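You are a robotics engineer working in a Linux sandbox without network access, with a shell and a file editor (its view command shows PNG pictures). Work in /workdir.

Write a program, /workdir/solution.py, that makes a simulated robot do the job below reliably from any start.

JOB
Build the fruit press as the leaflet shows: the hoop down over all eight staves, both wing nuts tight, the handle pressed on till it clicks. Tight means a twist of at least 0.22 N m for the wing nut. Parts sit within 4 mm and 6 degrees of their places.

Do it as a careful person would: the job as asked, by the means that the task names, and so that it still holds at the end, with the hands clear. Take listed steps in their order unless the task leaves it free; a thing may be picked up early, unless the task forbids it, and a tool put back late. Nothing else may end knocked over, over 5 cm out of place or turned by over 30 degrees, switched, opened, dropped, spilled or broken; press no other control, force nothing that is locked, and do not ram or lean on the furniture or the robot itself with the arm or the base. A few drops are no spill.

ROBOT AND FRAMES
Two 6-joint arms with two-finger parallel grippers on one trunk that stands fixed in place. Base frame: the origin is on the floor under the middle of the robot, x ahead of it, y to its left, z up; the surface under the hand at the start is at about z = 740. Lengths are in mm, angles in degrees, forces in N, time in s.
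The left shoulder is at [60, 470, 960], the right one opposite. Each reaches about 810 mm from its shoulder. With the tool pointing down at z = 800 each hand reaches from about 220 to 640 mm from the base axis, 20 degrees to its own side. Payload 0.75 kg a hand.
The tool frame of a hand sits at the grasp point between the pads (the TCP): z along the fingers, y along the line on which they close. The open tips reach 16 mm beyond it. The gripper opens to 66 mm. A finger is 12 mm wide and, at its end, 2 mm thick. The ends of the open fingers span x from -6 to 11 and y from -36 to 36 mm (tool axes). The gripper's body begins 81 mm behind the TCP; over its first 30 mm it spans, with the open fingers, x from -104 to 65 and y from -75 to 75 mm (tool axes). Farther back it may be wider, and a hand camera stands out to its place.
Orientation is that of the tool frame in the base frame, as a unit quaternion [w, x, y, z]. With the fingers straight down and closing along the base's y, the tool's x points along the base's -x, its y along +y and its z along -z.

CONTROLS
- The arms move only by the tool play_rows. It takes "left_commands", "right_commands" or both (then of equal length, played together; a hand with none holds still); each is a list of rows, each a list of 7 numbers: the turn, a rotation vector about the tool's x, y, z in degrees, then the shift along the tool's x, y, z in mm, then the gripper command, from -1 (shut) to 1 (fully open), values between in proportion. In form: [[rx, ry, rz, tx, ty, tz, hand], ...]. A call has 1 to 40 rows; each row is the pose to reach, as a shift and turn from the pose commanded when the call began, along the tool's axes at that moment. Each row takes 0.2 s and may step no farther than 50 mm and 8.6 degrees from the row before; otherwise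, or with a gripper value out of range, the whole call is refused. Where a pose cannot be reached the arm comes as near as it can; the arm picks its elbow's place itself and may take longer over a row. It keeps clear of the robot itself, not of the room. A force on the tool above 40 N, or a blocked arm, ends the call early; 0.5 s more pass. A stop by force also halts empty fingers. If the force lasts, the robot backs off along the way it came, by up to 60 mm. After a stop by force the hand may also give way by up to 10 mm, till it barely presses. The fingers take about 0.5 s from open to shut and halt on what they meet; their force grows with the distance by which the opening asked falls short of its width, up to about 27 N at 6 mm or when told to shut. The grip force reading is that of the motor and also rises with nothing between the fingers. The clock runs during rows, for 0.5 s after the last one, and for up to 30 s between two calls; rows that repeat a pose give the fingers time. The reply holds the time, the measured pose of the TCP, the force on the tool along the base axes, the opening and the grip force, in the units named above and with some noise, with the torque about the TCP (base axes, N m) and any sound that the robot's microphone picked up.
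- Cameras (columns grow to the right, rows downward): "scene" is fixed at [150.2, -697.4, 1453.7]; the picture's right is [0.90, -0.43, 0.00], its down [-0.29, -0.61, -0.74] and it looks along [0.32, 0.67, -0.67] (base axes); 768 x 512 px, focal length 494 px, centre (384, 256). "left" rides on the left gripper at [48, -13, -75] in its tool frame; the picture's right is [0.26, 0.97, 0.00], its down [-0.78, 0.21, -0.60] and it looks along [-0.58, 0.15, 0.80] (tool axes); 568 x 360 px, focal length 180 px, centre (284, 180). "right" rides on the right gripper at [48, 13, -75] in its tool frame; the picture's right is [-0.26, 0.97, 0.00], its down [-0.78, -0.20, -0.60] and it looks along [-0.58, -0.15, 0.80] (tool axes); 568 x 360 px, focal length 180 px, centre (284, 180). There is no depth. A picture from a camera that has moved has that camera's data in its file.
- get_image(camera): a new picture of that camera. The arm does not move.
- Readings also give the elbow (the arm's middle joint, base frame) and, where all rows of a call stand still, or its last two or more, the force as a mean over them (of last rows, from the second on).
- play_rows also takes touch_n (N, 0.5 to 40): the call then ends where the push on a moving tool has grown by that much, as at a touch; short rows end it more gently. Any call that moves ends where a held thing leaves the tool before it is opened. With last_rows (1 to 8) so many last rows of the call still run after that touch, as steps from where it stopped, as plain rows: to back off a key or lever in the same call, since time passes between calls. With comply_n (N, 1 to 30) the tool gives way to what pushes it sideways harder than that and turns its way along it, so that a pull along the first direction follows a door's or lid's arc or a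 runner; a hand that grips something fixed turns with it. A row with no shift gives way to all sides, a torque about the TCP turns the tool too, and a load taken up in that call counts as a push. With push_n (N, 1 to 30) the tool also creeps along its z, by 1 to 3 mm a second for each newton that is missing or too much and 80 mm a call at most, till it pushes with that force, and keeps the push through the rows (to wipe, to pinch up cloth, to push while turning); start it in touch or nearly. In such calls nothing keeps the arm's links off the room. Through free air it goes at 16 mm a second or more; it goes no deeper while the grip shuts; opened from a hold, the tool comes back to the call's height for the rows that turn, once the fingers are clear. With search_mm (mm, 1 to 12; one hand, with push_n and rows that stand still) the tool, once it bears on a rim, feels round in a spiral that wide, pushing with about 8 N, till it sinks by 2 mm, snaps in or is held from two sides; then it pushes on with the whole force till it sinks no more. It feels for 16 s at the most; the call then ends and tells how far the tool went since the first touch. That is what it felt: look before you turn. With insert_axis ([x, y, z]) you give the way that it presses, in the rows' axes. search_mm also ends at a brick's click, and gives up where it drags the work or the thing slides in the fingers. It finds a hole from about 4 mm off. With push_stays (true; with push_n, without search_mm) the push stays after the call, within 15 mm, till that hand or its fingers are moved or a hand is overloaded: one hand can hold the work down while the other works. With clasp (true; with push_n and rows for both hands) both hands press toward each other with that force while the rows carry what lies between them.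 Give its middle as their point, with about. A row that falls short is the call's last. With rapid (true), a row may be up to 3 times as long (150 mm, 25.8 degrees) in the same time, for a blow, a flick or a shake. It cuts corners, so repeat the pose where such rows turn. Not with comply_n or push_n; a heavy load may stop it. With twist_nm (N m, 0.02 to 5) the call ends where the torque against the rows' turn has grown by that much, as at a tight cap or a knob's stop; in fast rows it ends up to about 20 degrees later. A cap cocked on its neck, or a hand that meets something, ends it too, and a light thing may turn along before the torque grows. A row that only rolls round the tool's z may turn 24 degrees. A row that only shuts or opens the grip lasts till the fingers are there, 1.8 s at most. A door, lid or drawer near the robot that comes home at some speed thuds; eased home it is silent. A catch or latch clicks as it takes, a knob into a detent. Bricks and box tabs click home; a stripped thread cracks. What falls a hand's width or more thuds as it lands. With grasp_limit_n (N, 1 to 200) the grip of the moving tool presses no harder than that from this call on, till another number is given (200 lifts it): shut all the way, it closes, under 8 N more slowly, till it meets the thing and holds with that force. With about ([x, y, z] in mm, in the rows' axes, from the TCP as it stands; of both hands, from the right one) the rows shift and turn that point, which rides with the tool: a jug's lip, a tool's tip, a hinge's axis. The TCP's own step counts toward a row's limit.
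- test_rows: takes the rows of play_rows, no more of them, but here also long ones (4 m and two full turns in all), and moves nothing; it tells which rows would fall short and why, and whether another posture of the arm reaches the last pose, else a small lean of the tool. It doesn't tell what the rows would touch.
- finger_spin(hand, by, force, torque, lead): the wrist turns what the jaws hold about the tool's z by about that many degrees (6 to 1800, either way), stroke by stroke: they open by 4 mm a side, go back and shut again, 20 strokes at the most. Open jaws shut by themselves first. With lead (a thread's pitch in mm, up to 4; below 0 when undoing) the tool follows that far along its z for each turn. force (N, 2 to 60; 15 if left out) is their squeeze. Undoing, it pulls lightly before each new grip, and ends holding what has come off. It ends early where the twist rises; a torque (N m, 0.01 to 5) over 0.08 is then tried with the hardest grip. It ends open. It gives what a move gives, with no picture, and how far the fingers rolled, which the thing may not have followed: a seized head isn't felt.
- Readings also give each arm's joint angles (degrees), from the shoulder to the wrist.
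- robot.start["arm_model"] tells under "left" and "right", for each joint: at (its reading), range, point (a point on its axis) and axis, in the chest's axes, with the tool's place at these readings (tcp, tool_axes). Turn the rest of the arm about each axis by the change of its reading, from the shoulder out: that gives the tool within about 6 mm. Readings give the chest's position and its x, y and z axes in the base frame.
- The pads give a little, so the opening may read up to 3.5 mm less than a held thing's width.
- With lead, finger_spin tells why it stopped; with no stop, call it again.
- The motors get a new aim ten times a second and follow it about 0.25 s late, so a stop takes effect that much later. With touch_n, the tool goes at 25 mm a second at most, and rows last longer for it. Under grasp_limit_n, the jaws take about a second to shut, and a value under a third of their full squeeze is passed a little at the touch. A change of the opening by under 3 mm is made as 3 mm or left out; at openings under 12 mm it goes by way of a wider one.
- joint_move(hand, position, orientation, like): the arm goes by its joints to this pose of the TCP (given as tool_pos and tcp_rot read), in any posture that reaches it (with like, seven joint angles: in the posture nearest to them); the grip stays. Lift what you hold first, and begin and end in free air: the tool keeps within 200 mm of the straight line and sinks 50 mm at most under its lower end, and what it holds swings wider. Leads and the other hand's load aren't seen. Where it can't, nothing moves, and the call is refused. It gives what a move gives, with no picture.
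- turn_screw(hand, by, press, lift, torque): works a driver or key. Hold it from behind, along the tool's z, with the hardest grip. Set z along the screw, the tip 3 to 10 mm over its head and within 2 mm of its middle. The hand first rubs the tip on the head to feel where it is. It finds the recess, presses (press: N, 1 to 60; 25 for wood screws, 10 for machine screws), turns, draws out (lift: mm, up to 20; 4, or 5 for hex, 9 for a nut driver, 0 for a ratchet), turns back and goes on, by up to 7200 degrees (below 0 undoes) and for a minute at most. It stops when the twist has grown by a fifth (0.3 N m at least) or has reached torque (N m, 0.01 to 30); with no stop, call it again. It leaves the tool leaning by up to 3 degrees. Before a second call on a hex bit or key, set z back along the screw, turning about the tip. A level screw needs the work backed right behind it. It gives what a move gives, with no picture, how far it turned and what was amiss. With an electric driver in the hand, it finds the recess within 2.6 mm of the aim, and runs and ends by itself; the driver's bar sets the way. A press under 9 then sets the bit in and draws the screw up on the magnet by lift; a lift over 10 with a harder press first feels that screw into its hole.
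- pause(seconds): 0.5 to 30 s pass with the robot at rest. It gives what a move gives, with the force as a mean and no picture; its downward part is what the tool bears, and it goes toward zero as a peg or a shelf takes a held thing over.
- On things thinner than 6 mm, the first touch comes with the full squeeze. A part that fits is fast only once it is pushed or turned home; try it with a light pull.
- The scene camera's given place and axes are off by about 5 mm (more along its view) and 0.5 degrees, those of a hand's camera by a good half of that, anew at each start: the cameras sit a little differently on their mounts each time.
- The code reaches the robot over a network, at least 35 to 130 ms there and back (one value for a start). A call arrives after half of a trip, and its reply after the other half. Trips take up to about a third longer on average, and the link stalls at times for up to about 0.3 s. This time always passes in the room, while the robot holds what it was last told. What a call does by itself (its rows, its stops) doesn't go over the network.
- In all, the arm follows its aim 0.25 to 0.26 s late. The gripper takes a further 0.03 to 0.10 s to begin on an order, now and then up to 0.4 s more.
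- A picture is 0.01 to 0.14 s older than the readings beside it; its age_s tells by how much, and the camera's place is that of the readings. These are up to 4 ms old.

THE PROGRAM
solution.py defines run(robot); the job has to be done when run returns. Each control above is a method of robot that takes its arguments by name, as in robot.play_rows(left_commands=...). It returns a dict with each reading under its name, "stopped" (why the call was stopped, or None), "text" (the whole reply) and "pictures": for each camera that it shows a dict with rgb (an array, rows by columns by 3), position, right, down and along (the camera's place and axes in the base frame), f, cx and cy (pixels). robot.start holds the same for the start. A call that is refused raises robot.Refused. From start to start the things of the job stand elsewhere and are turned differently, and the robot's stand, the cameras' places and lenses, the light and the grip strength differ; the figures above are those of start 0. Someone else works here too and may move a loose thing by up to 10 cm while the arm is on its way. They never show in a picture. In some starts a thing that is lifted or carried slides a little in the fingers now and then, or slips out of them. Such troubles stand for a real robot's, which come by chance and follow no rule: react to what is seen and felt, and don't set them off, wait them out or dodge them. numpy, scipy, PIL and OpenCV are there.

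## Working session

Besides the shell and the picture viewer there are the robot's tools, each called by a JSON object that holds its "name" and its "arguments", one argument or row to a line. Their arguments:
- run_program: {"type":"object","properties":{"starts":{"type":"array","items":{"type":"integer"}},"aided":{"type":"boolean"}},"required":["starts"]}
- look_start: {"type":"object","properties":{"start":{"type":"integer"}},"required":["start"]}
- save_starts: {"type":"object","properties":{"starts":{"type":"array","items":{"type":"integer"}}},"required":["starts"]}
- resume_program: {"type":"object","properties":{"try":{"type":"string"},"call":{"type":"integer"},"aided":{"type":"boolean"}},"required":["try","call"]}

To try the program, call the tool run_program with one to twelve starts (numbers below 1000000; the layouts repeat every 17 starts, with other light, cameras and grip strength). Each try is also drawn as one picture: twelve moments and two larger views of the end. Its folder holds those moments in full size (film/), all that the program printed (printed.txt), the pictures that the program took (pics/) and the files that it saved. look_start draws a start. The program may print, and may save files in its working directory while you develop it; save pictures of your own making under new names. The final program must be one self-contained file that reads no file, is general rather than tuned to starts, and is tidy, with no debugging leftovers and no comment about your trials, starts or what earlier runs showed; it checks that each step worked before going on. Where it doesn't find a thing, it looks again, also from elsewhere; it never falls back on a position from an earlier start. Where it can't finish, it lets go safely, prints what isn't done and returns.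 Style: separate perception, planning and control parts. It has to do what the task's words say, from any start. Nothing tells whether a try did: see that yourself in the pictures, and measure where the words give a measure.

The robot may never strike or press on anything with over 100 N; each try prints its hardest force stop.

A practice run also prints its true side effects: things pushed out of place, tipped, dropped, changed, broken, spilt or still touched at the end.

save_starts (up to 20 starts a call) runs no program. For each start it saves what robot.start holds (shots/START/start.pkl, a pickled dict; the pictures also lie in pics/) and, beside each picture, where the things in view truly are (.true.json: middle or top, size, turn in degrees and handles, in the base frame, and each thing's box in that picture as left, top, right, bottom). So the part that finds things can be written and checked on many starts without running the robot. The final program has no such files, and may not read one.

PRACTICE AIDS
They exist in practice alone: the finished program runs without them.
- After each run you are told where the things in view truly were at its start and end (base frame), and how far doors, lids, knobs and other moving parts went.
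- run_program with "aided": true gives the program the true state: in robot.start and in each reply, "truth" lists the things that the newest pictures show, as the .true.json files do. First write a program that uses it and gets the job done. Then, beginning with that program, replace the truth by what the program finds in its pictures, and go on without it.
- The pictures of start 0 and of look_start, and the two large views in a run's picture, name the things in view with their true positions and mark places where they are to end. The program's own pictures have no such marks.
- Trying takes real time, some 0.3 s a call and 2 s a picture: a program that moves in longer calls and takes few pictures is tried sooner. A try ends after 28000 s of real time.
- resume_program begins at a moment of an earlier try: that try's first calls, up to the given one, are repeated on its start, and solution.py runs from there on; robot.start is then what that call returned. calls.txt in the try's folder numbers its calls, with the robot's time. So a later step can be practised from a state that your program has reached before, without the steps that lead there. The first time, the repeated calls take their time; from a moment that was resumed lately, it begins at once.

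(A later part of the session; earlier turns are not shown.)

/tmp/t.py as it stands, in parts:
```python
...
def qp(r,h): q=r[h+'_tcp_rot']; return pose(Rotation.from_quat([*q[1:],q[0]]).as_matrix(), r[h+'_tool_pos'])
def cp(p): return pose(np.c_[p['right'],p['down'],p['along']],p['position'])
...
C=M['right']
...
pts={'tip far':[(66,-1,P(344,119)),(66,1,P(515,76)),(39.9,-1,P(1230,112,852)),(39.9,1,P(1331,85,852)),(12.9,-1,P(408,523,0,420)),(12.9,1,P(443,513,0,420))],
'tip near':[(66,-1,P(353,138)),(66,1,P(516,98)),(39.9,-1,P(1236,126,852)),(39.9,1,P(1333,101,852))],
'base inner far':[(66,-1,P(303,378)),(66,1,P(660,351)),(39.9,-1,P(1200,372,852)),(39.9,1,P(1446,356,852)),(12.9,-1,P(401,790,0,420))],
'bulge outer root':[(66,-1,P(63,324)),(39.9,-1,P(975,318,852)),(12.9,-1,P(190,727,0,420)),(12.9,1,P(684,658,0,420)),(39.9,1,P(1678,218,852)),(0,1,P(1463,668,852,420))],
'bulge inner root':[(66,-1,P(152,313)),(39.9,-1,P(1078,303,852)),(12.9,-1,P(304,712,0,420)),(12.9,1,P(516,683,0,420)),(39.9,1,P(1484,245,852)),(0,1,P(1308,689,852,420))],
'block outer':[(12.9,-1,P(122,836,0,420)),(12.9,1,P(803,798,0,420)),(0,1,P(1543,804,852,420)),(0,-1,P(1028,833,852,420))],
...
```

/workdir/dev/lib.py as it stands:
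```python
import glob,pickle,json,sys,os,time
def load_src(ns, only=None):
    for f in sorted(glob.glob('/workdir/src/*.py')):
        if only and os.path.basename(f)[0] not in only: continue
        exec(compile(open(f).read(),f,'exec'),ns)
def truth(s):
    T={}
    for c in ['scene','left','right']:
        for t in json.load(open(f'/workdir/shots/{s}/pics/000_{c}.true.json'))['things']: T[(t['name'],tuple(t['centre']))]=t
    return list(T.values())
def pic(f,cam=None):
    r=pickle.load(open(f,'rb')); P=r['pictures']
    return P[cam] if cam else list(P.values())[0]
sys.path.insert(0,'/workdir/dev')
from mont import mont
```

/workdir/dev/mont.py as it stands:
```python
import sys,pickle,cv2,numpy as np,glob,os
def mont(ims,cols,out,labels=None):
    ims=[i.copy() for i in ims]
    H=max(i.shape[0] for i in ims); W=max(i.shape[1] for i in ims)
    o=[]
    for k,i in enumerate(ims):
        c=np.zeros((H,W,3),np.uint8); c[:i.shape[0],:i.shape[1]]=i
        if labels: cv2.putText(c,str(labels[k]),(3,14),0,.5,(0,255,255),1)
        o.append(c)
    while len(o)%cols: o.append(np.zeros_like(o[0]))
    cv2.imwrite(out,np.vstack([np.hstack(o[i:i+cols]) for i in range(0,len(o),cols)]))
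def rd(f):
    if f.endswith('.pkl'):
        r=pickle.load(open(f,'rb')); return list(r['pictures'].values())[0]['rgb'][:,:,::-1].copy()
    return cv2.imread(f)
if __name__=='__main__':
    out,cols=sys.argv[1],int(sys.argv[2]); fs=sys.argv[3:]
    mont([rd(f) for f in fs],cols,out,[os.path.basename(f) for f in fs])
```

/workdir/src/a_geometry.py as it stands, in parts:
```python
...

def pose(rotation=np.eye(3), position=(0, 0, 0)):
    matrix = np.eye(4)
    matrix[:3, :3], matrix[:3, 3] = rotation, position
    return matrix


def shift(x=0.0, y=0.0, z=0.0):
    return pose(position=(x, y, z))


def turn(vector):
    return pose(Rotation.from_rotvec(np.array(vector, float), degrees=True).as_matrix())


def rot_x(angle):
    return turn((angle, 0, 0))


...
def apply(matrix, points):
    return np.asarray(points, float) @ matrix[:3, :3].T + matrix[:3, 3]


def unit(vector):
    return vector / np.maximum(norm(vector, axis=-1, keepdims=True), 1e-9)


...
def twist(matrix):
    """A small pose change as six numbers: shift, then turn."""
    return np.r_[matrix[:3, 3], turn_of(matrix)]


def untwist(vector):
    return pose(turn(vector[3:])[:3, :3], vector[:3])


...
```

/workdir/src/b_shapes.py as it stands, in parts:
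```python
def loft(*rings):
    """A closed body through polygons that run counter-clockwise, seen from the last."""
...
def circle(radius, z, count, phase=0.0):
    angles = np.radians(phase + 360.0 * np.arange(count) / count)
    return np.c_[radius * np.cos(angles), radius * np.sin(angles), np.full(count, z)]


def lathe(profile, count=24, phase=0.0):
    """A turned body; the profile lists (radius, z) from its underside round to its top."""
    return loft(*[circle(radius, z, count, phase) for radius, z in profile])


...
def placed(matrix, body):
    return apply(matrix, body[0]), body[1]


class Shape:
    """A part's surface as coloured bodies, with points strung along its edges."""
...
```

```bash
cd /workdir && cat >> /tmp/t.py <<'EOF'
for h in HANDS:
    print(h,[ (inv(qp(d,h))@cp(d['pictures'][h]))[:3,3].round(1).tolist() for d in [pickle.load(open(f'shots/{s}/start.pkl','rb')) for s in range(9)]])
def res(x):
    o=[]; Cc=C@turn(x[:3]); Cc[1,3]+=x[3]
    for i,(k,obs) in enumerate(pts.items()):
        X=x[6+3*i:9+3*i]
        for g,s,(u,v) in obs:
            c=apply(inv(Cc),[X[0],s*(X[1]+g/2),X[2]]); n=c[:2]/c[2]; n=n*(1+x[5]*n@n)
            o+= [284+(180.1+x[4])*n[0]-u,180+(180.1+x[4])*n[1]-v]
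    return np.r_[o,x[:3]*.3,x[4]*.1]
r=least_squares(res,np.r_[np.zeros(6),np.tile([0,0,-10],len(pts))]); print(r.x[:6],r.x[6:].reshape(-1,3),r.fun.round(1))
EOF
python3 /tmp/t.py | tail -22; python3 - <<'EOF'
import sys; sys.path.insert(0,'/workdir/dev')
from lib import *; import cv2, numpy as np
ims=[cv2.resize((255*(cv2.imread(f'/workdir/shots/{s}/pics/000_right.png')[100:360,0:568]/255.)**.5).astype(np.uint8),None,fx=.7,fy=.7) for s in range(16)]
mont(ims,4,'/workdir/v/a.png',list(range(16)))
EOF
```

```text
 [  0.967   0.206   0.153 -12.948]
 [  0.     -0.597   0.803 -73.494]] [0.001 0.001 0.001 0.582] [-31.151 -23.979  72.421]
right [[ -0.256  -0.776  -0.576  48.374]
 [  0.967  -0.206  -0.153  12.809]
 [  0.     -0.596   0.803 -74.307]] [0.001 0.001 0.001 0.928] [-25.649 -33.353 100.812]
tip far [ 2.228  1.44  24.513] [ 0.8 -0.7 -1.9  1.  -2.4 -0.7 -0.7  0.5 -1.5  0.2  0.6  0.7]
tip near [-6.763  1.897 25.58 ] [ 0.4 -2.5 -1.1 -0.7 -1.7  1.2  0.6  2.3]
base inner far [-34.924  11.19  -52.2  ] [ 0.4  0.8 -3.3 -1.  -0.5  2.3 -0.2 -0.9 -4.   1. ]
bulge outer root [ 14.512  28.119 -55.13 ] [-2.6  1.1 -2.3 -0.6 -1.2  0.4 -2.6  0.5 -5.8  1.   6.5 -0.7]
bulge inner root [ 14.168   8.807 -54.991] [ 0.7 -0.2 -2.7  0.1 -2.4  0.1 -2.5 -0.3 -4.5  1.2  4.6  0.3]
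block outer [ 13.268  28.152 -67.509] [ 1.3  2.7 -9.2 -1.3  7.2 -1.4 -5.8  2.8]
notch [ 10.185  12.456 -28.562] [ 2.8 -1.2  1.2  0.7  0.3 -1.4 -4.5  1.9 -7.8  1.1]
left [[47.4, -13.4, -73.6], [48.9, -12.6, -73.8], [49.1, -13.8, -73.5], [48.8, -12.5, -73.6], [49.0, -13.1, -73.5], [47.5, -13.0, -73.7], [48.2, -13.5, -73.5], [48.7, -12.5, -73.4], [49.0, -12.3, -73.2]]
right [[48.1, 11.3, -74.1], [48.1, 13.7, -74.1], [49.2, 13.1, -74.6], [48.0, 13.8, -74.5], [49.2, 13.6, -74.2], [48.0, 11.7, -74.3], [48.7, 11.7, -74.2], [48.0, 14.1, -74.3], [47.8, 14.0, -74.4]]
[ 0.017 -0.134  0.287 -1.37  -9.544 -0.007] [[  6.99    0.716  16.83 ]
 [ -0.848   0.583  16.363]
 [-26.06    8.424 -56.896]
 [ 18.581  24.716 -58.393]
 [ 17.703   7.318 -57.875]
 [ 18.73   24.277 -69.65 ]
 [ 14.893   9.728 -34.478]] [ 0.8 -0.2 -0.6  0.3 -1.9 -0.6 -0.3  0.2 -0.3  0.   0.2  0.7  0.3 -2.1 -0.4 -1.2 -1.   1.3  0.2  2.2 -0.2  0.1  0.5 -1.4  0.9  1.8 -0.2 -0.8  0.1  0.5 -0.7 -0.1  0.  -1.3  3.  -0.2 -3.1  0.8  2.4
 -0.7  2.1  0.5  0.7 -0.8 -1.5 -0.4  1.5 -0.4 -2.8 -0.1  1.7  0.2  1.8  0.9  1.   0.6 -4.4 -0.9  3.3  0.3 -3.7  1.3  2.6 -0.6  5.  -0.7  1.9 -1.3 -4.8  1.6 -3.7  0.6  0.  -0.   0.1 -1. ]
```

View /workdir/v/a.png

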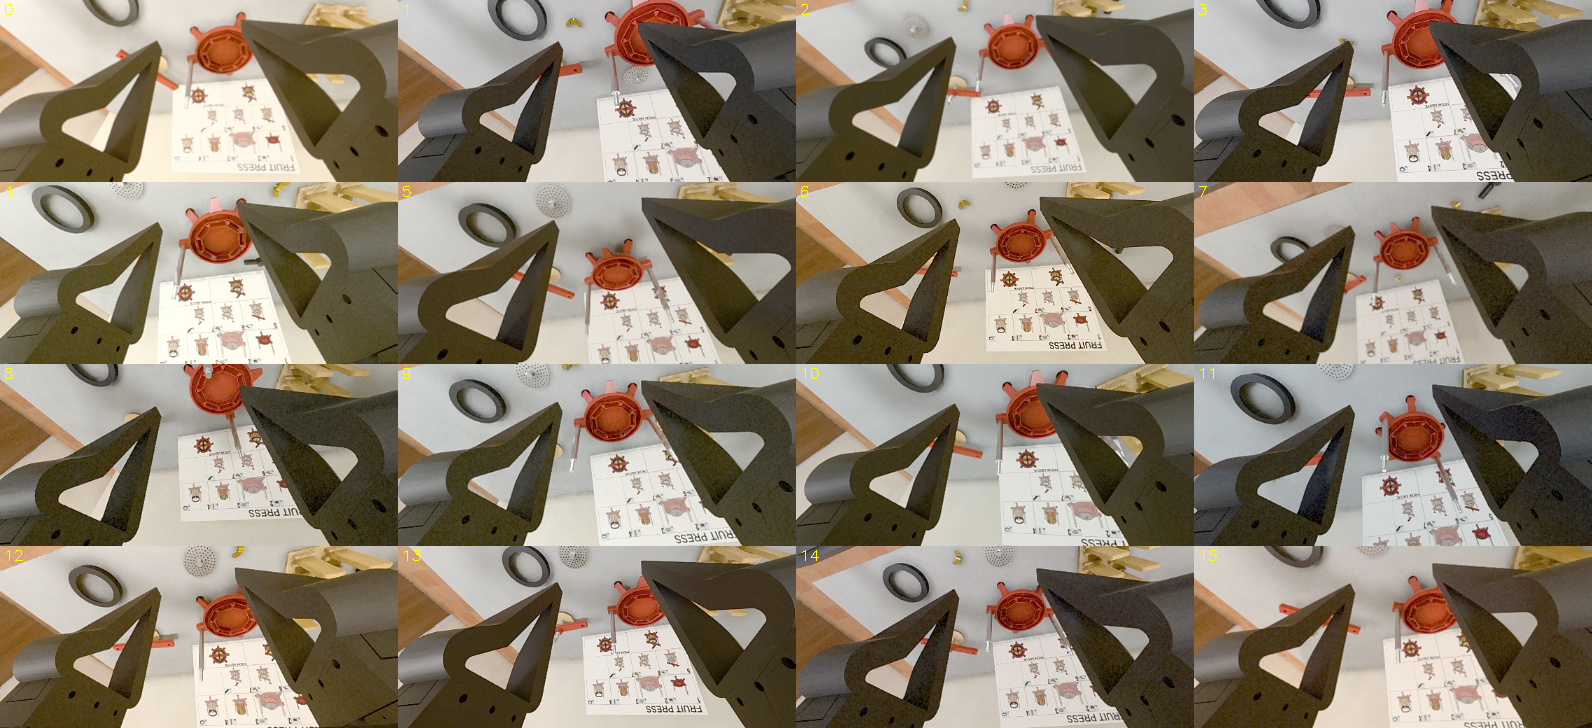

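```bash
cd /workdir && cat > src/d_view.py <<'EOF'

# =============================================================================
# Perception: pictures, and the fitting of shapes to them
# =============================================================================

def ramp(value, low, high):
    return np.clip((value - low) / (high - low), 0, 1)


def camera_of(picture):
    axes = np.c_[picture["right"], picture["down"], picture["along"]]
    return pose(Rotation.from_matrix(axes).as_matrix(), picture["position"])


def sample(image, pixels):
    pixels = pixels.astype(np.float32)
    return cv2.remap(image, pixels[..., 0], pixels[..., 1], cv2.INTER_LINEAR, borderMode=cv2.BORDER_REPLICATE)


class View:
    """One picture with its camera, its gradients and a map of each colour."""

    def __init__(self, picture, camera=None, tool=None, gap=None):
        self.camera = camera_of(picture) if camera is None else camera
        self.tool, self.gap = tool, gap
        self.f = picture["f"]
        self.middle = np.array([picture["cx"], picture["cy"]]) - 0.5
        self.rgb = np.asarray(picture["rgb"], np.float32)
        self.size = self.rgb.shape[:2]
        smooth = cv2.GaussianBlur(self.rgb, (0, 0), 0.6)
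        level = 45 + 0.5 * cv2.GaussianBlur(self.rgb.max(2), (0, 0), 2.0)[..., None]
        self.slopes = [cv2.Scharr(smooth, -1, dx, 1 - dx, scale=1 / 32) / level for dx in (1, 0)]
        self.hidden = np.zeros(self.size, np.uint8)
        if tool is not None:
            self.hide(fingers_at(tool, gap), 3)
        self.cues = self._colour_maps(smooth)

    def _colour_maps(self, smooth):
        rows, columns = np.mgrid[0:self.size[0]:4, 0:self.size[1]:4]
        spots = self.on_plane(np.stack([columns, rows], -1), TABLE_Z)
        colours = smooth[rows, columns]
        plain = (self.hidden[rows, columns] == 0) & (np.ptp(colours, axis=-1) < 0.4 * colours.max(-1))
        table = plain & (np.abs(spots[..., 0] - 460) < 200) & (np.abs(spots[..., 1]) < 560)
        chosen = colours[table if table.sum() > 200 else self.hidden[rows, columns] == 0]
        chosen = chosen[chosen.sum(1) >= np.percentile(chosen.sum(1), 35)]
        self.balanced = smooth / np.maximum(np.median(chosen, axis=0), 1)
        r, g, b = cv2.split(self.balanced.astype(np.float32))
        redness, yellowness = (r - g) / (r + g + 0.08), (g - b) / (g + b + 0.08)
        yellow = ramp(yellowness, 0.09, 0.16) * ramp(redness, 0.30, 0.22) * ramp(r, 0.15, 0.25)
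        return {"red": ramp(redness, 0.16, 0.28),
                "wood": yellow * ramp(redness, 0.01, 0.05),
                "brass": yellow * ramp(yellowness, 0.16, 0.30),
                "black": ramp(np.maximum(r, g), 0.62, 0.38) * ramp(redness, 0.3, 0.2)}

    def project(self, points):
        local = apply(inv(self.camera), points)
        return self.middle + self.f * local[..., :2] / np.maximum(local[..., 2:], 1.0)

    def rays(self, pixels):
        local = (np.asarray(pixels, float) - self.middle) / self.f
        return np.concatenate([local, np.ones_like(local[..., :1])], -1) @ self.camera[:3, :3].T

    def on_plane(self, pixels, z):
        rays = self.rays(pixels)
        return self.camera[:3, 3] + rays * (z - self.camera[2, 3]) / np.minimum(rays[..., 2:], -1e-3)

    def shows(self, pixels, margin=2):
        x, y = np.round(pixels).astype(int).T
        inside = (x >= margin) & (y >= margin) & (x < self.size[1] - margin) & (y < self.size[0] - margin)
        inside[inside] = self.hidden[y[inside], x[inside]] == 0
        return inside

    def mask(self, shape, place, colour=None):
        """The pixels that a shape, or its bodies of one colour, would cover."""
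        local = apply(inv(self.camera) @ place, shape.vertices)
        pixels = np.clip(self.project(apply(place, shape.vertices)), -2e4, 2e4)
        corners = local[shape.triangles]
        facing = (np.cross(corners[:, 1] - corners[:, 0], corners[:, 2] - corners[:, 0]) * corners[:, 0]).sum(1) < 0
        facing &= corners[..., 2].min(1) > 2
        if colour is not None:
            facing &= shape.triangle_tint == shape.colours.index(colour)
        image = np.zeros(self.size, np.uint8)
        for triangle in np.round(pixels[shape.triangles[facing]] * 16).astype(np.int32):
            cv2.fillConvexPoly(image, triangle, 1, shift=4)
        return image

    def hide(self, things, margin):
        """Leaves what lies behind these things out of all later fits."""
        for shape, place in things:
            self.hidden |= cv2.dilate(self.mask(shape, place), np.ones((2 * margin + 1,) * 2, np.uint8))


def blocked(points, corners):
    """Which points lie behind any of the triangles; all in the camera's frame."""
    normals = np.cross(corners[:, 1] - corners[:, 0], corners[:, 2] - corners[:, 0])
    offsets = (normals * corners[:, 0]).sum(1)
    corners, normals, offsets = corners[offsets < 0], normals[offsets < 0], offsets[offsets < 0]
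    rays = unit(points).astype(np.float32)
    within = np.ones((len(points), len(corners)), bool)
    for k in range(3):
        within &= rays @ np.cross(corners[:, k], corners[:, (k + 1) % 3]).astype(np.float32).T < 0
    ray, face = np.nonzero(within)
    reach = offsets[face] / np.minimum((rays[ray] * normals[face]).sum(1), -1e-9)
    result = np.zeros(len(points), bool)
    result[ray[reach < norm(points[ray], axis=1) - 0.8]] = True
    return result


class Outline:
    """The edge points of a shape that a view should show, and the edges found near them."""

    def __init__(self, view, shape, place, reach, others=()):
        self.view = view
        local = inv(view.camera) @ place
        points = apply(local, shape.points)
        facing = np.einsum("nkj,nj->nk", shape.normals @ local[:3, :3].T, unit(points))
        limb = (facing[:, 0] < 0) != (facing[:, 1] < 0)
        pixels = view.project(apply(place, shape.points))
        index = np.flatnonzero((limb | shape.sharp & (facing.min(1) < 0)) & (points[:, 2] > 15) & view.shows(pixels))
        corners = np.vstack([apply(inv(view.camera) @ at, body.vertices)[body.triangles]
                             for body, at in [(shape, place), *others]])
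        self.index = index = index[~blocked(points[index], corners)]
        self.points, self.pixels = shape.points[index], pixels[index]
        self.count = len(index)
        if not self.count:
            return
        steps = view.project(apply(place, self.points + 0.1 * shape.steps[index])) - self.pixels
        self.weight = np.minimum(norm(steps, axis=1) * 10 / 3.0, 1.0)
        self.across = unit(steps[:, ::-1] * (1, -1))
        offsets = np.arange(-reach - 2, reach + 3)
        line = self.pixels[:, None] + offsets[:, None] * self.across[:, None]
        self._find_edges(line, offsets)
        self._weigh_by_colour(line, shape, place, others)

    def _find_edges(self, line, offsets):
        slope_x, slope_y = (sample(slope, line) for slope in self.view.slopes)
        nx, ny = self.across[:, 0, None, None], self.across[:, 1, None, None]
        strength = norm(slope_x * nx + slope_y * ny, axis=2)
        straight = strength - 0.7 * norm(slope_y * nx - slope_x * ny, axis=2)
        before, here, after = strength[:, 1:-3], strength[:, 2:-2], strength[:, 3:-1]
        peak = (here > before) & (here >= after) & (sample(self.view.hidden, line[:, 2:-2]) == 0)
        self.offsets = offsets[2:-2] + 0.5 * (after - before) / np.maximum(2 * here - before - after, 1e-6) * peak
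        self.merit = peak * (0.7 * ramp(straight[:, 2:-2], 0.012, 0.05) + 0.3 * ramp(straight[:, 2:-2], 0.05, 0.2))

    def _weigh_by_colour(self, line, shape, place, others):
        """An edge counts for less where the colours beside it are not the expected ones."""
        self.border = np.zeros(self.count, bool)
        for tint, colour in enumerate(shape.colours):
            mine = shape.tint[self.index] == tint
            if colour not in self.view.cues or not mine.any():
                continue
            mask = self.view.mask(shape, place, colour)
            for body, at in others:
                if colour in body.colours:
                    mask |= self.view.mask(body, at, colour)
            cue = sample(self.view.cues[colour], line[mine])
            sides = [sample(mask, (self.pixels[mine] + s * self.across[mine])[:, None]) for s in (-2.0, 2.0)]
            for covered, seen in zip(sides, (cue[:, :-4], cue[:, 4:])):
                self.merit[mine] *= np.where(covered > 0, 0.15 + 0.85 * seen, 1 - 0.7 * seen)
            self.border[mine] = (sides[0] != sides[1])[:, 0]

    def moved(self, place):
        return ((self.view.project(apply(place, self.points)) - self.pixels) * self.across).sum(1)

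    def match(self, place, blur):
        """Each point's distance to the edges near it, and how much that counts."""
        gaps = self.offsets - self.moved(place)[:, None]
        shares = self.merit * np.exp(-0.5 * (gaps / blur) ** 2)
        total = shares.sum(1)
        return (shares * gaps).sum(1) / (total + 1e-9), total / (total + 0.15) * self.weight

    def jacobian(self, place):
        local = inv(self.view.camera) @ place
        points = apply(local, self.points)
        depth = np.maximum(points[:, 2:], 1.0)
        pull = np.c_[self.across, -(self.across * points[:, :2]).sum(1, keepdims=True) / depth] * self.view.f / depth
        pull = pull @ local[:3, :3]
        return np.c_[pull, np.radians(np.cross(self.points, pull))]


def spread(place, shifts, turns, frame=None):
    """The covariance of a pose's twist, from errors along and about the axes of a frame."""
    frame = pose(position=place[:3, 3]) if frame is None else frame
    local = inv(place) @ frame
    lever = np.radians(np.cross(local[:3, :3].T, -local[:3, 3]).T)
    mapping = np.block([[local[:3, :3], lever], [np.zeros((3, 3)), local[:3, :3]]])
    mapping = mapping * np.r_[np.broadcast_to(shifts, 3), np.broadcast_to(turns, 3)]
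    return mapping @ mapping.T + 1e-6 * np.eye(6)


class Fit:
    """A shape's pose as fitted to the edges in one or more views, held by a prior."""

    def __init__(self, views, shape, prior, covariance, others=(), start=None, blurs=(3.0, 1.6, 0.8)):
        self.place = prior if start is None else start
        self.support, self.seen, self.covariance = 0.0, 0.0, covariance
        stiffness = inv(covariance)
        for blur in blurs:
            outlines = [Outline(view, shape, self.place, int(2.5 * blur) + 1, others) for view in views]
            self.outlines = outlines = [outline for outline in outlines if outline.count > 3]
            if not outlines:
                return
            for share in (1.0, 1.0, 0.9, 0.8, 0.7, 0.7):
                normal, pull = stiffness.copy(), -stiffness @ twist(inv(prior) @ self.place)
                for outline in outlines:
                    gaps, weights = outline.match(self.place, blur * share)
                    weights = weights / max(blur, 1.0) ** 2 * np.where(outline.border, 1.0, min(1.0, 1 / blur))
                    jacobian = outline.jacobian(self.place)
                    normal += jacobian.T @ (jacobian * weights[:, None])
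                    pull += jacobian.T @ (gaps * weights)
                self.place = self.place @ untwist(np.linalg.solve(normal, pull))
        self.covariance = inv(normal)
        self.seen = sum(outline.weight.sum() for outline in outlines)
        self.support = sum(outline.match(self.place, 0.7)[1].sum() for outline in outlines) / self.seen

EOF
cat > dev/calib.py <<'EOF'
from lib import *
load_src(globals())
np.set_printoptions(precision=2,suppress=True,linewidth=200)
def qp(r,h): q=r[h+'_tcp_rot']; return pose(Rotation.from_quat([*q[1:],q[0]]).as_matrix(), r[h+'_tool_pos'])
def draw(view,items,sc=3,box=None,gamma=.7,others=(),pad=12,maxw=None):
    im=(255*(view.rgb[:,:,::-1]/255.)**gamma).astype(np.uint8)
    os_=[Outline(view,s,T,2,[x for x in items if x[1] is not T]+list(others)) for s,T in items]
    os2=[(o,T) for o,(s,T) in zip(os_,items) if o.count]
    if box is None:
        if os2:
            P=np.vstack([o.pixels for o,T in os2]); x0,y0=np.maximum(P.min(0)-pad,0).astype(int); x1,y1=(P.max(0)+pad).astype(int)
        else: x0,y0,x1,y1=0,0,568,360
    else: x0,y0,x1,y1=box
    im=im[y0:y1,x0:x1]
    if maxw: sc=min(maxw[0]/im.shape[1],maxw[1]/im.shape[0])
    im=cv2.resize(im,None,fx=sc,fy=sc,interpolation=cv2.INTER_CUBIC)
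    for o,T in os2:
        w=o.match(T,.7)[1]/np.maximum(o.weight,1e-6)
        for p,ww in zip(o.pixels,w):
            c=((p-(x0,y0)+.5)*sc-.5)*16
            cv2.circle(im,(int(c[0]),int(c[1])),14,(0,255,0) if ww>.5 else (255,0,255),-1,cv2.LINE_AA,4)
    return im
def calibrate(build,par,obs,free,blurs=(3,2,1.5,1,1,.8,.8),spacing=2.5,sig=4.,verbose=True):
    """obs: list of dict(views, place, prior, cov, others, sub=[T...])"""
    par=dict(par); p0=dict(par); n=len(free)
    for blur in blurs:
        S=Shape(build(par),spacing)
        dV=[]
        for k in free:
            q=dict(par); q[k]+=.01
            V=np.vstack([b[0] for _,b in build(q)]); d=(V-S.vertices)/.01
            dV.append(d[S.ends[:,0]]*(1-S.share[:,None])+d[S.ends[:,1]]*S.share[:,None])
        dV=np.array(dV)
        H=np.eye(n)/sig**2; g=np.array([p0[k]-par[k] for k in free])/sig**2; sup=[]
        for o in obs:
            F=Fit(o['views'],S,o['prior'],o['cov'],o.get('others',()),start=o['place'],blurs=(blur,)); o['place']=F.place; o['fit']=F; sup.append(F.support)
            K=inv(o['cov']); A=K.copy(); a=-K@twist(inv(o['prior'])@F.place); B=np.zeros((6,n))
            for ol in F.outlines:
                gaps,w=ol.match(F.place,blur*.7); w=w/max(blur,1)**2; J=ol.jacobian(F.place)
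                Jp=np.einsum('nj,knj->nk',J[:,:3],dV[:,ol.index])
                A+=J.T@(J*w[:,None]); a+=J.T@(gaps*w); B+=J.T@(Jp*w[:,None]); H+=Jp.T@(Jp*w[:,None]); g+=Jp.T@(gaps*w)
            H-=B.T@inv(A)@B; g-=B.T@inv(A)@a; o['sch']=(inv(A),a,B)
        dx=np.linalg.solve(H,g)
        for o in obs: Ai,a,B=o['sch']; o['place']=o['place']@untwist(Ai@(a-B@dx))
        for k,d in zip(free,dx): par[k]+=d
        if verbose: print('blur',blur,'support',np.mean(sup).round(3),'step',np.abs(dx).max().round(2))
    sd=np.sqrt(np.diag(inv(H)))
    print(', '.join(f'{k}={par[k]:.1f}' for k in par)); print('weak:',{k:round(s,1) for k,s in zip(free,sd) if s>.4})
    return par
EOF
cat > dev/c_finger.py <<'EOF'
from calib import *
def finger(p):
    tip=[(p['x0'],p['y0'],p['z0']),(p['x1'],p['y0'],p['z1']),(p['x1'],p['y1'],p['z1']),(p['x0'],p['y1'],p['z0'])]
    base=[(p['ax'],p['ay'],-55),(p['bx'],p['by'],-55),(p['cx'],p['cy'],-55),(p['dx'],p['dy'],-55)]
    bulge=placed(shift(p['kx'],0,p['kz'])@rot_x(-90),lathe([(p['kr'],p['ky0']),(p['kr'],p['ky1'])],16))
    block=box(p['ex0'],p['ex1'],p['ey0'],p['ey1'],-85,-55)
    return [loft(base,tip),bulge,block]
def mirror(b): return b[0]*(1,-1,1),[f[::-1] for f in b[1]]
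def both(p,gap=66): return [('black',placed(shift(y=gap/2),b)) for b in finger(p)]+[('black',mirror(placed(shift(y=gap/2),b))) for b in finger(p)]
par=dict(x0=-1,x1=7,y0=.5,y1=2,z0=16,z1=16,ax=-26,ay=8,bx=19,by=8,cx=19,cy=24,dx=-26,dy=24,kx=12,kz=-48,kr=11,ky0=7.5,ky1=24.5,ex0=-26,ex1=18,ey0=8,ey1=24.5)
if __name__=='__main__':
    obs=[]
    for s in range(17):
        d=pickle.load(open(f'/workdir/shots/{s}/start.pkl','rb'))
        for h in HANDS:
            v=View(d['pictures'][h]); T=qp(d,h); v.camera=v.camera.copy()
            cov=spread(T,(2.5,2.5,5),.3,v.camera)
            obs.append(dict(views=[v],place=T,prior=T,cov=cov,name=(s,h)))
    par=calibrate(both,par,obs,[k for k in par if k not in('dx','dy')],blurs=(10,8,6,5,4,3,2,2,1.5,1,1),spacing=1.5)
    S=Shape(both(par),1.5)
    E=np.array([twist(inv(o['views'][0].camera)@o['prior']@inv(o['place'])@o['views'][0].camera) for o in obs]); print(E.mean(0),E.std(0))
    mont([draw(o['views'][0],[(S,o['place'])],1.5,(0,100,568,360),.5) for o in obs[:6]],2,'/workdir/v/a.png')
EOF
cd dev && time python3 c_finger.py
```

```text
blur 10 support 0.204 step 4.81
blur 8 support 0.274 step 6.03
blur 6 support 0.396 step 2.26
blur 5 support 0.487 step 3.13
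blur 4 support 0.549 step 1.7
blur 3 support 0.586 step 1.79
blur 2 support 0.608 step 1.38
blur 2 support 0.621 step 1.0
blur 1.5 support 0.627 step 0.44
blur 1 support 0.63 step 0.23
blur 1 support 0.631 step 0.21
x0=4.6, x1=13.1, y0=-4.2, y1=-2.5, z0=7.2, z1=7.7, ax=-17.0, ay=1.8, bx=25.8, by=2.3, cx=25.9, cy=24.8, dx=-26.0, dy=24.0, kx=21.6, kz=-49.8, kr=8.3, ky0=2.6, ky1=18.9, ex0=-9.4, ex1=24.9, ey0=2.1, ey1=14.1
weak: {'z0': np.float64(0.8), 'z1': np.float64(0.8), 'ax': np.float64(0.5), 'ay': np.float64(0.4), 'by': np.float64(0.4), 'cy': np.float64(0.8), 'ky0': np.float64(0.4), 'ky1': np.float64(0.6), 'ex0': np.float64(0.4), 'ey0': np.float64(0.4), 'ey1': np.float64(0.6)}
[-0.   -1.19  2.19 -0.1   0.06 -0.  ] [2.36 1.66 2.33 0.17 0.27 0.15]
real	0m4.327s
user	0m3.658s
sys	0m0.639s
```

View /workdir/v/a.png

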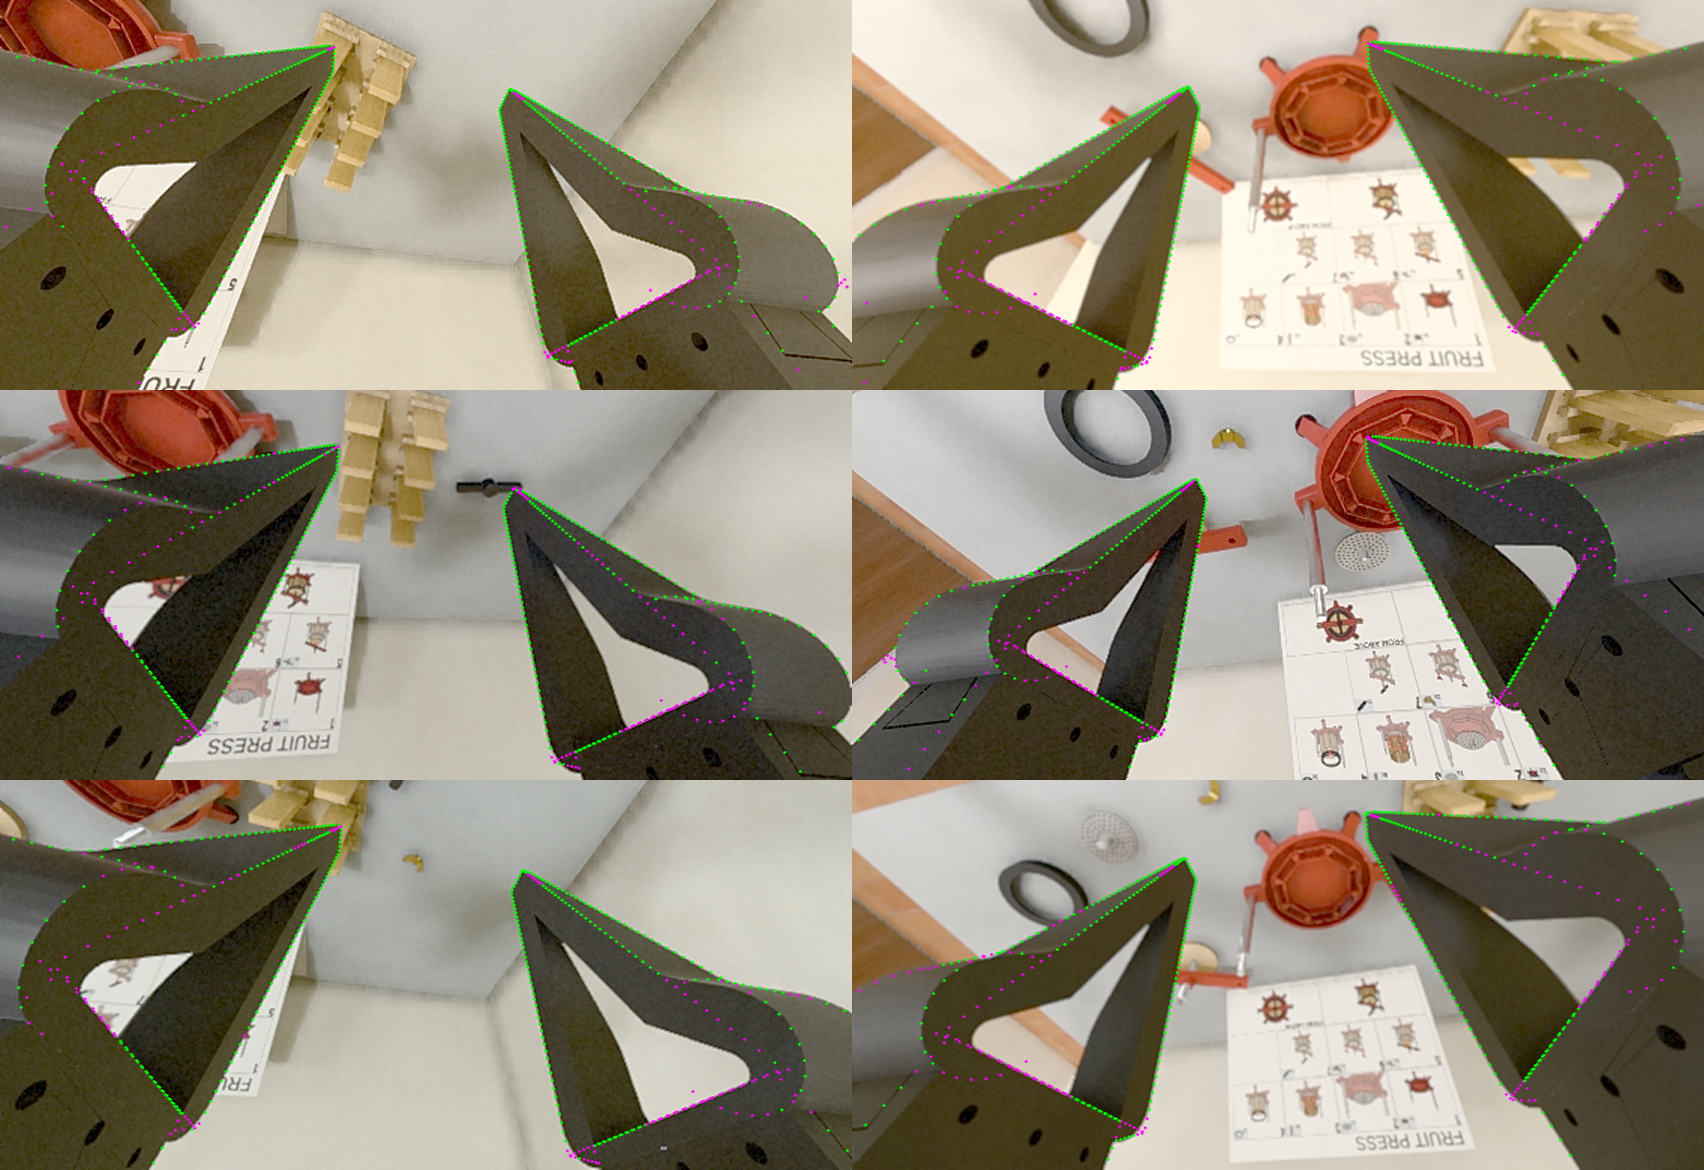

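```bash
cd /workdir/dev && python3 - <<'EOF'
import re
s=open('c_finger.py').read()
s=s[:s.index("par=dict(x0")]+'''par=dict(x0=-1,x1=8.5,y0=.0,y1=2,z0=16,z1=16.5,ax=-25,ay=6.5,bx=23,by=7,cx=23,cy=32,dx=-25,dy=24,kx=18,kz=-47,kr=9.4,ky0=7.5,ky1=25.5,ex0=-17,ex1=22,ey0=7,ey1=25)
if __name__=='__main__':
  for y0 in (0,):
    par['y0']=y0
    obs=[]
    for s in range(17):
        d=pickle.load(open(f'/workdir/shots/{s}/start.pkl','rb'))
        for h in HANDS:
            v=View(d['pictures'][h]); T=qp(d,h); v.camera=v.camera.copy()
            cov=spread(T,(2.5,2.5,4),.3,v.camera)
            obs.append(dict(views=[v],place=T,prior=T,cov=cov,name=(s,h)))
    par=calibrate(both,par,obs,[k for k in par if k not in('dx','dy','y0')],blurs=(10,8,6,5,4,3,2,2,1.5,1,1,1,1,1,1),spacing=1.5,sig=20,verbose=False)
    S=Shape(both(par),1.5)
    E=np.array([twist(inv(o['views'][0].camera)@o['prior']@inv(o['place'])@o['views'][0].camera) for o in obs]); print(E.mean(0),E.std(0), np.abs(E).max(0))
    L=pickle.load(open('/workdir/runs/004_start1/log.pkl','rb'))
    ims=[];k=0
    for i,l in enumerate(L):
        if l[0]=='play_rows': last=l[2]
        if l[0]=='get_image' and i>0 and L[i-1][0]=='play_rows' and len(L[i-1][1].get('right_commands',[]))==4 and not any(L[i-1][1]['right_commands'][0][:6]):
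            g=L[i-1][1]['right_commands'][0][6]
            v=View(pic(f'/workdir/runs/004_start1/fing_{g}.pkl')); T=qp(last,'right'); S=Shape(both(par,last['right_finger_gap']),1.5)
            F=Fit([v],S,T,spread(T,(2.5,2.5,4),.3,v.camera),blurs=(8,5,3,2,1,1))
            print(g,last['right_finger_gap'],(inv(F.place)@v.camera)[:3,3],F.support,(inv(T)@v.camera)[:3,3]); ims.append(draw(v,[(S,F.place)],1,(0,100,568,360),.5))
    mont(ims,3,'/workdir/v/a.png')
'''
open('c_finger.py','w').write(s)
EOF
python3 c_finger.py
```

```text
x0=-1.9, x1=8.1, y0=0.0, y1=1.6, z0=16.2, z1=16.7, ax=-26.6, ay=6.8, bx=22.3, by=7.3, cx=22.3, cy=34.2, dx=-25.0, dy=24.0, kx=17.8, kz=-49.0, kr=9.4, ky0=7.7, ky1=26.5, ex0=-17.8, ex1=21.5, ey0=7.1, ey1=20.9
weak: {'x0': np.float64(0.5), 'x1': np.float64(0.5), 'ax': np.float64(0.5), 'bx': np.float64(0.4), 'cx': np.float64(0.5), 'kx': np.float64(0.4), 'ex0': np.float64(0.5), 'ex1': np.float64(0.4)}
[-0.   -0.09  0.08 -0.12  0.05  0.  ] [1.57 1.89 2.67 0.17 0.28 0.15] [3.81 4.78 6.08 0.52 0.63 0.4 ]
1 66.0 [ 51.63  11.81 -76.84] 0.6417042360450583 [ 47.58  13.37 -74.7 ]
0.6 53.1 [ 51.6   11.86 -76.92] 0.6389627104736268 [ 47.58  13.37 -74.4 ]
0.2 39.9 [ 51.56  11.83 -76.79] 0.6274075390842893 [ 47.75  13.47 -74.3 ]
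-0.2 26.1 [ 51.63  11.72 -76.93] 0.6265645079510961 [ 47.7   13.55 -74.3 ]
-0.6 12.9 [ 51.42  11.72 -76.77] 0.5800474499899018 [ 47.7   13.55 -74.3 ]
-1 0.0 [ 52.45  11.73 -78.01] 0.41021485653430556 [ 47.75  13.47 -74.3 ]
```

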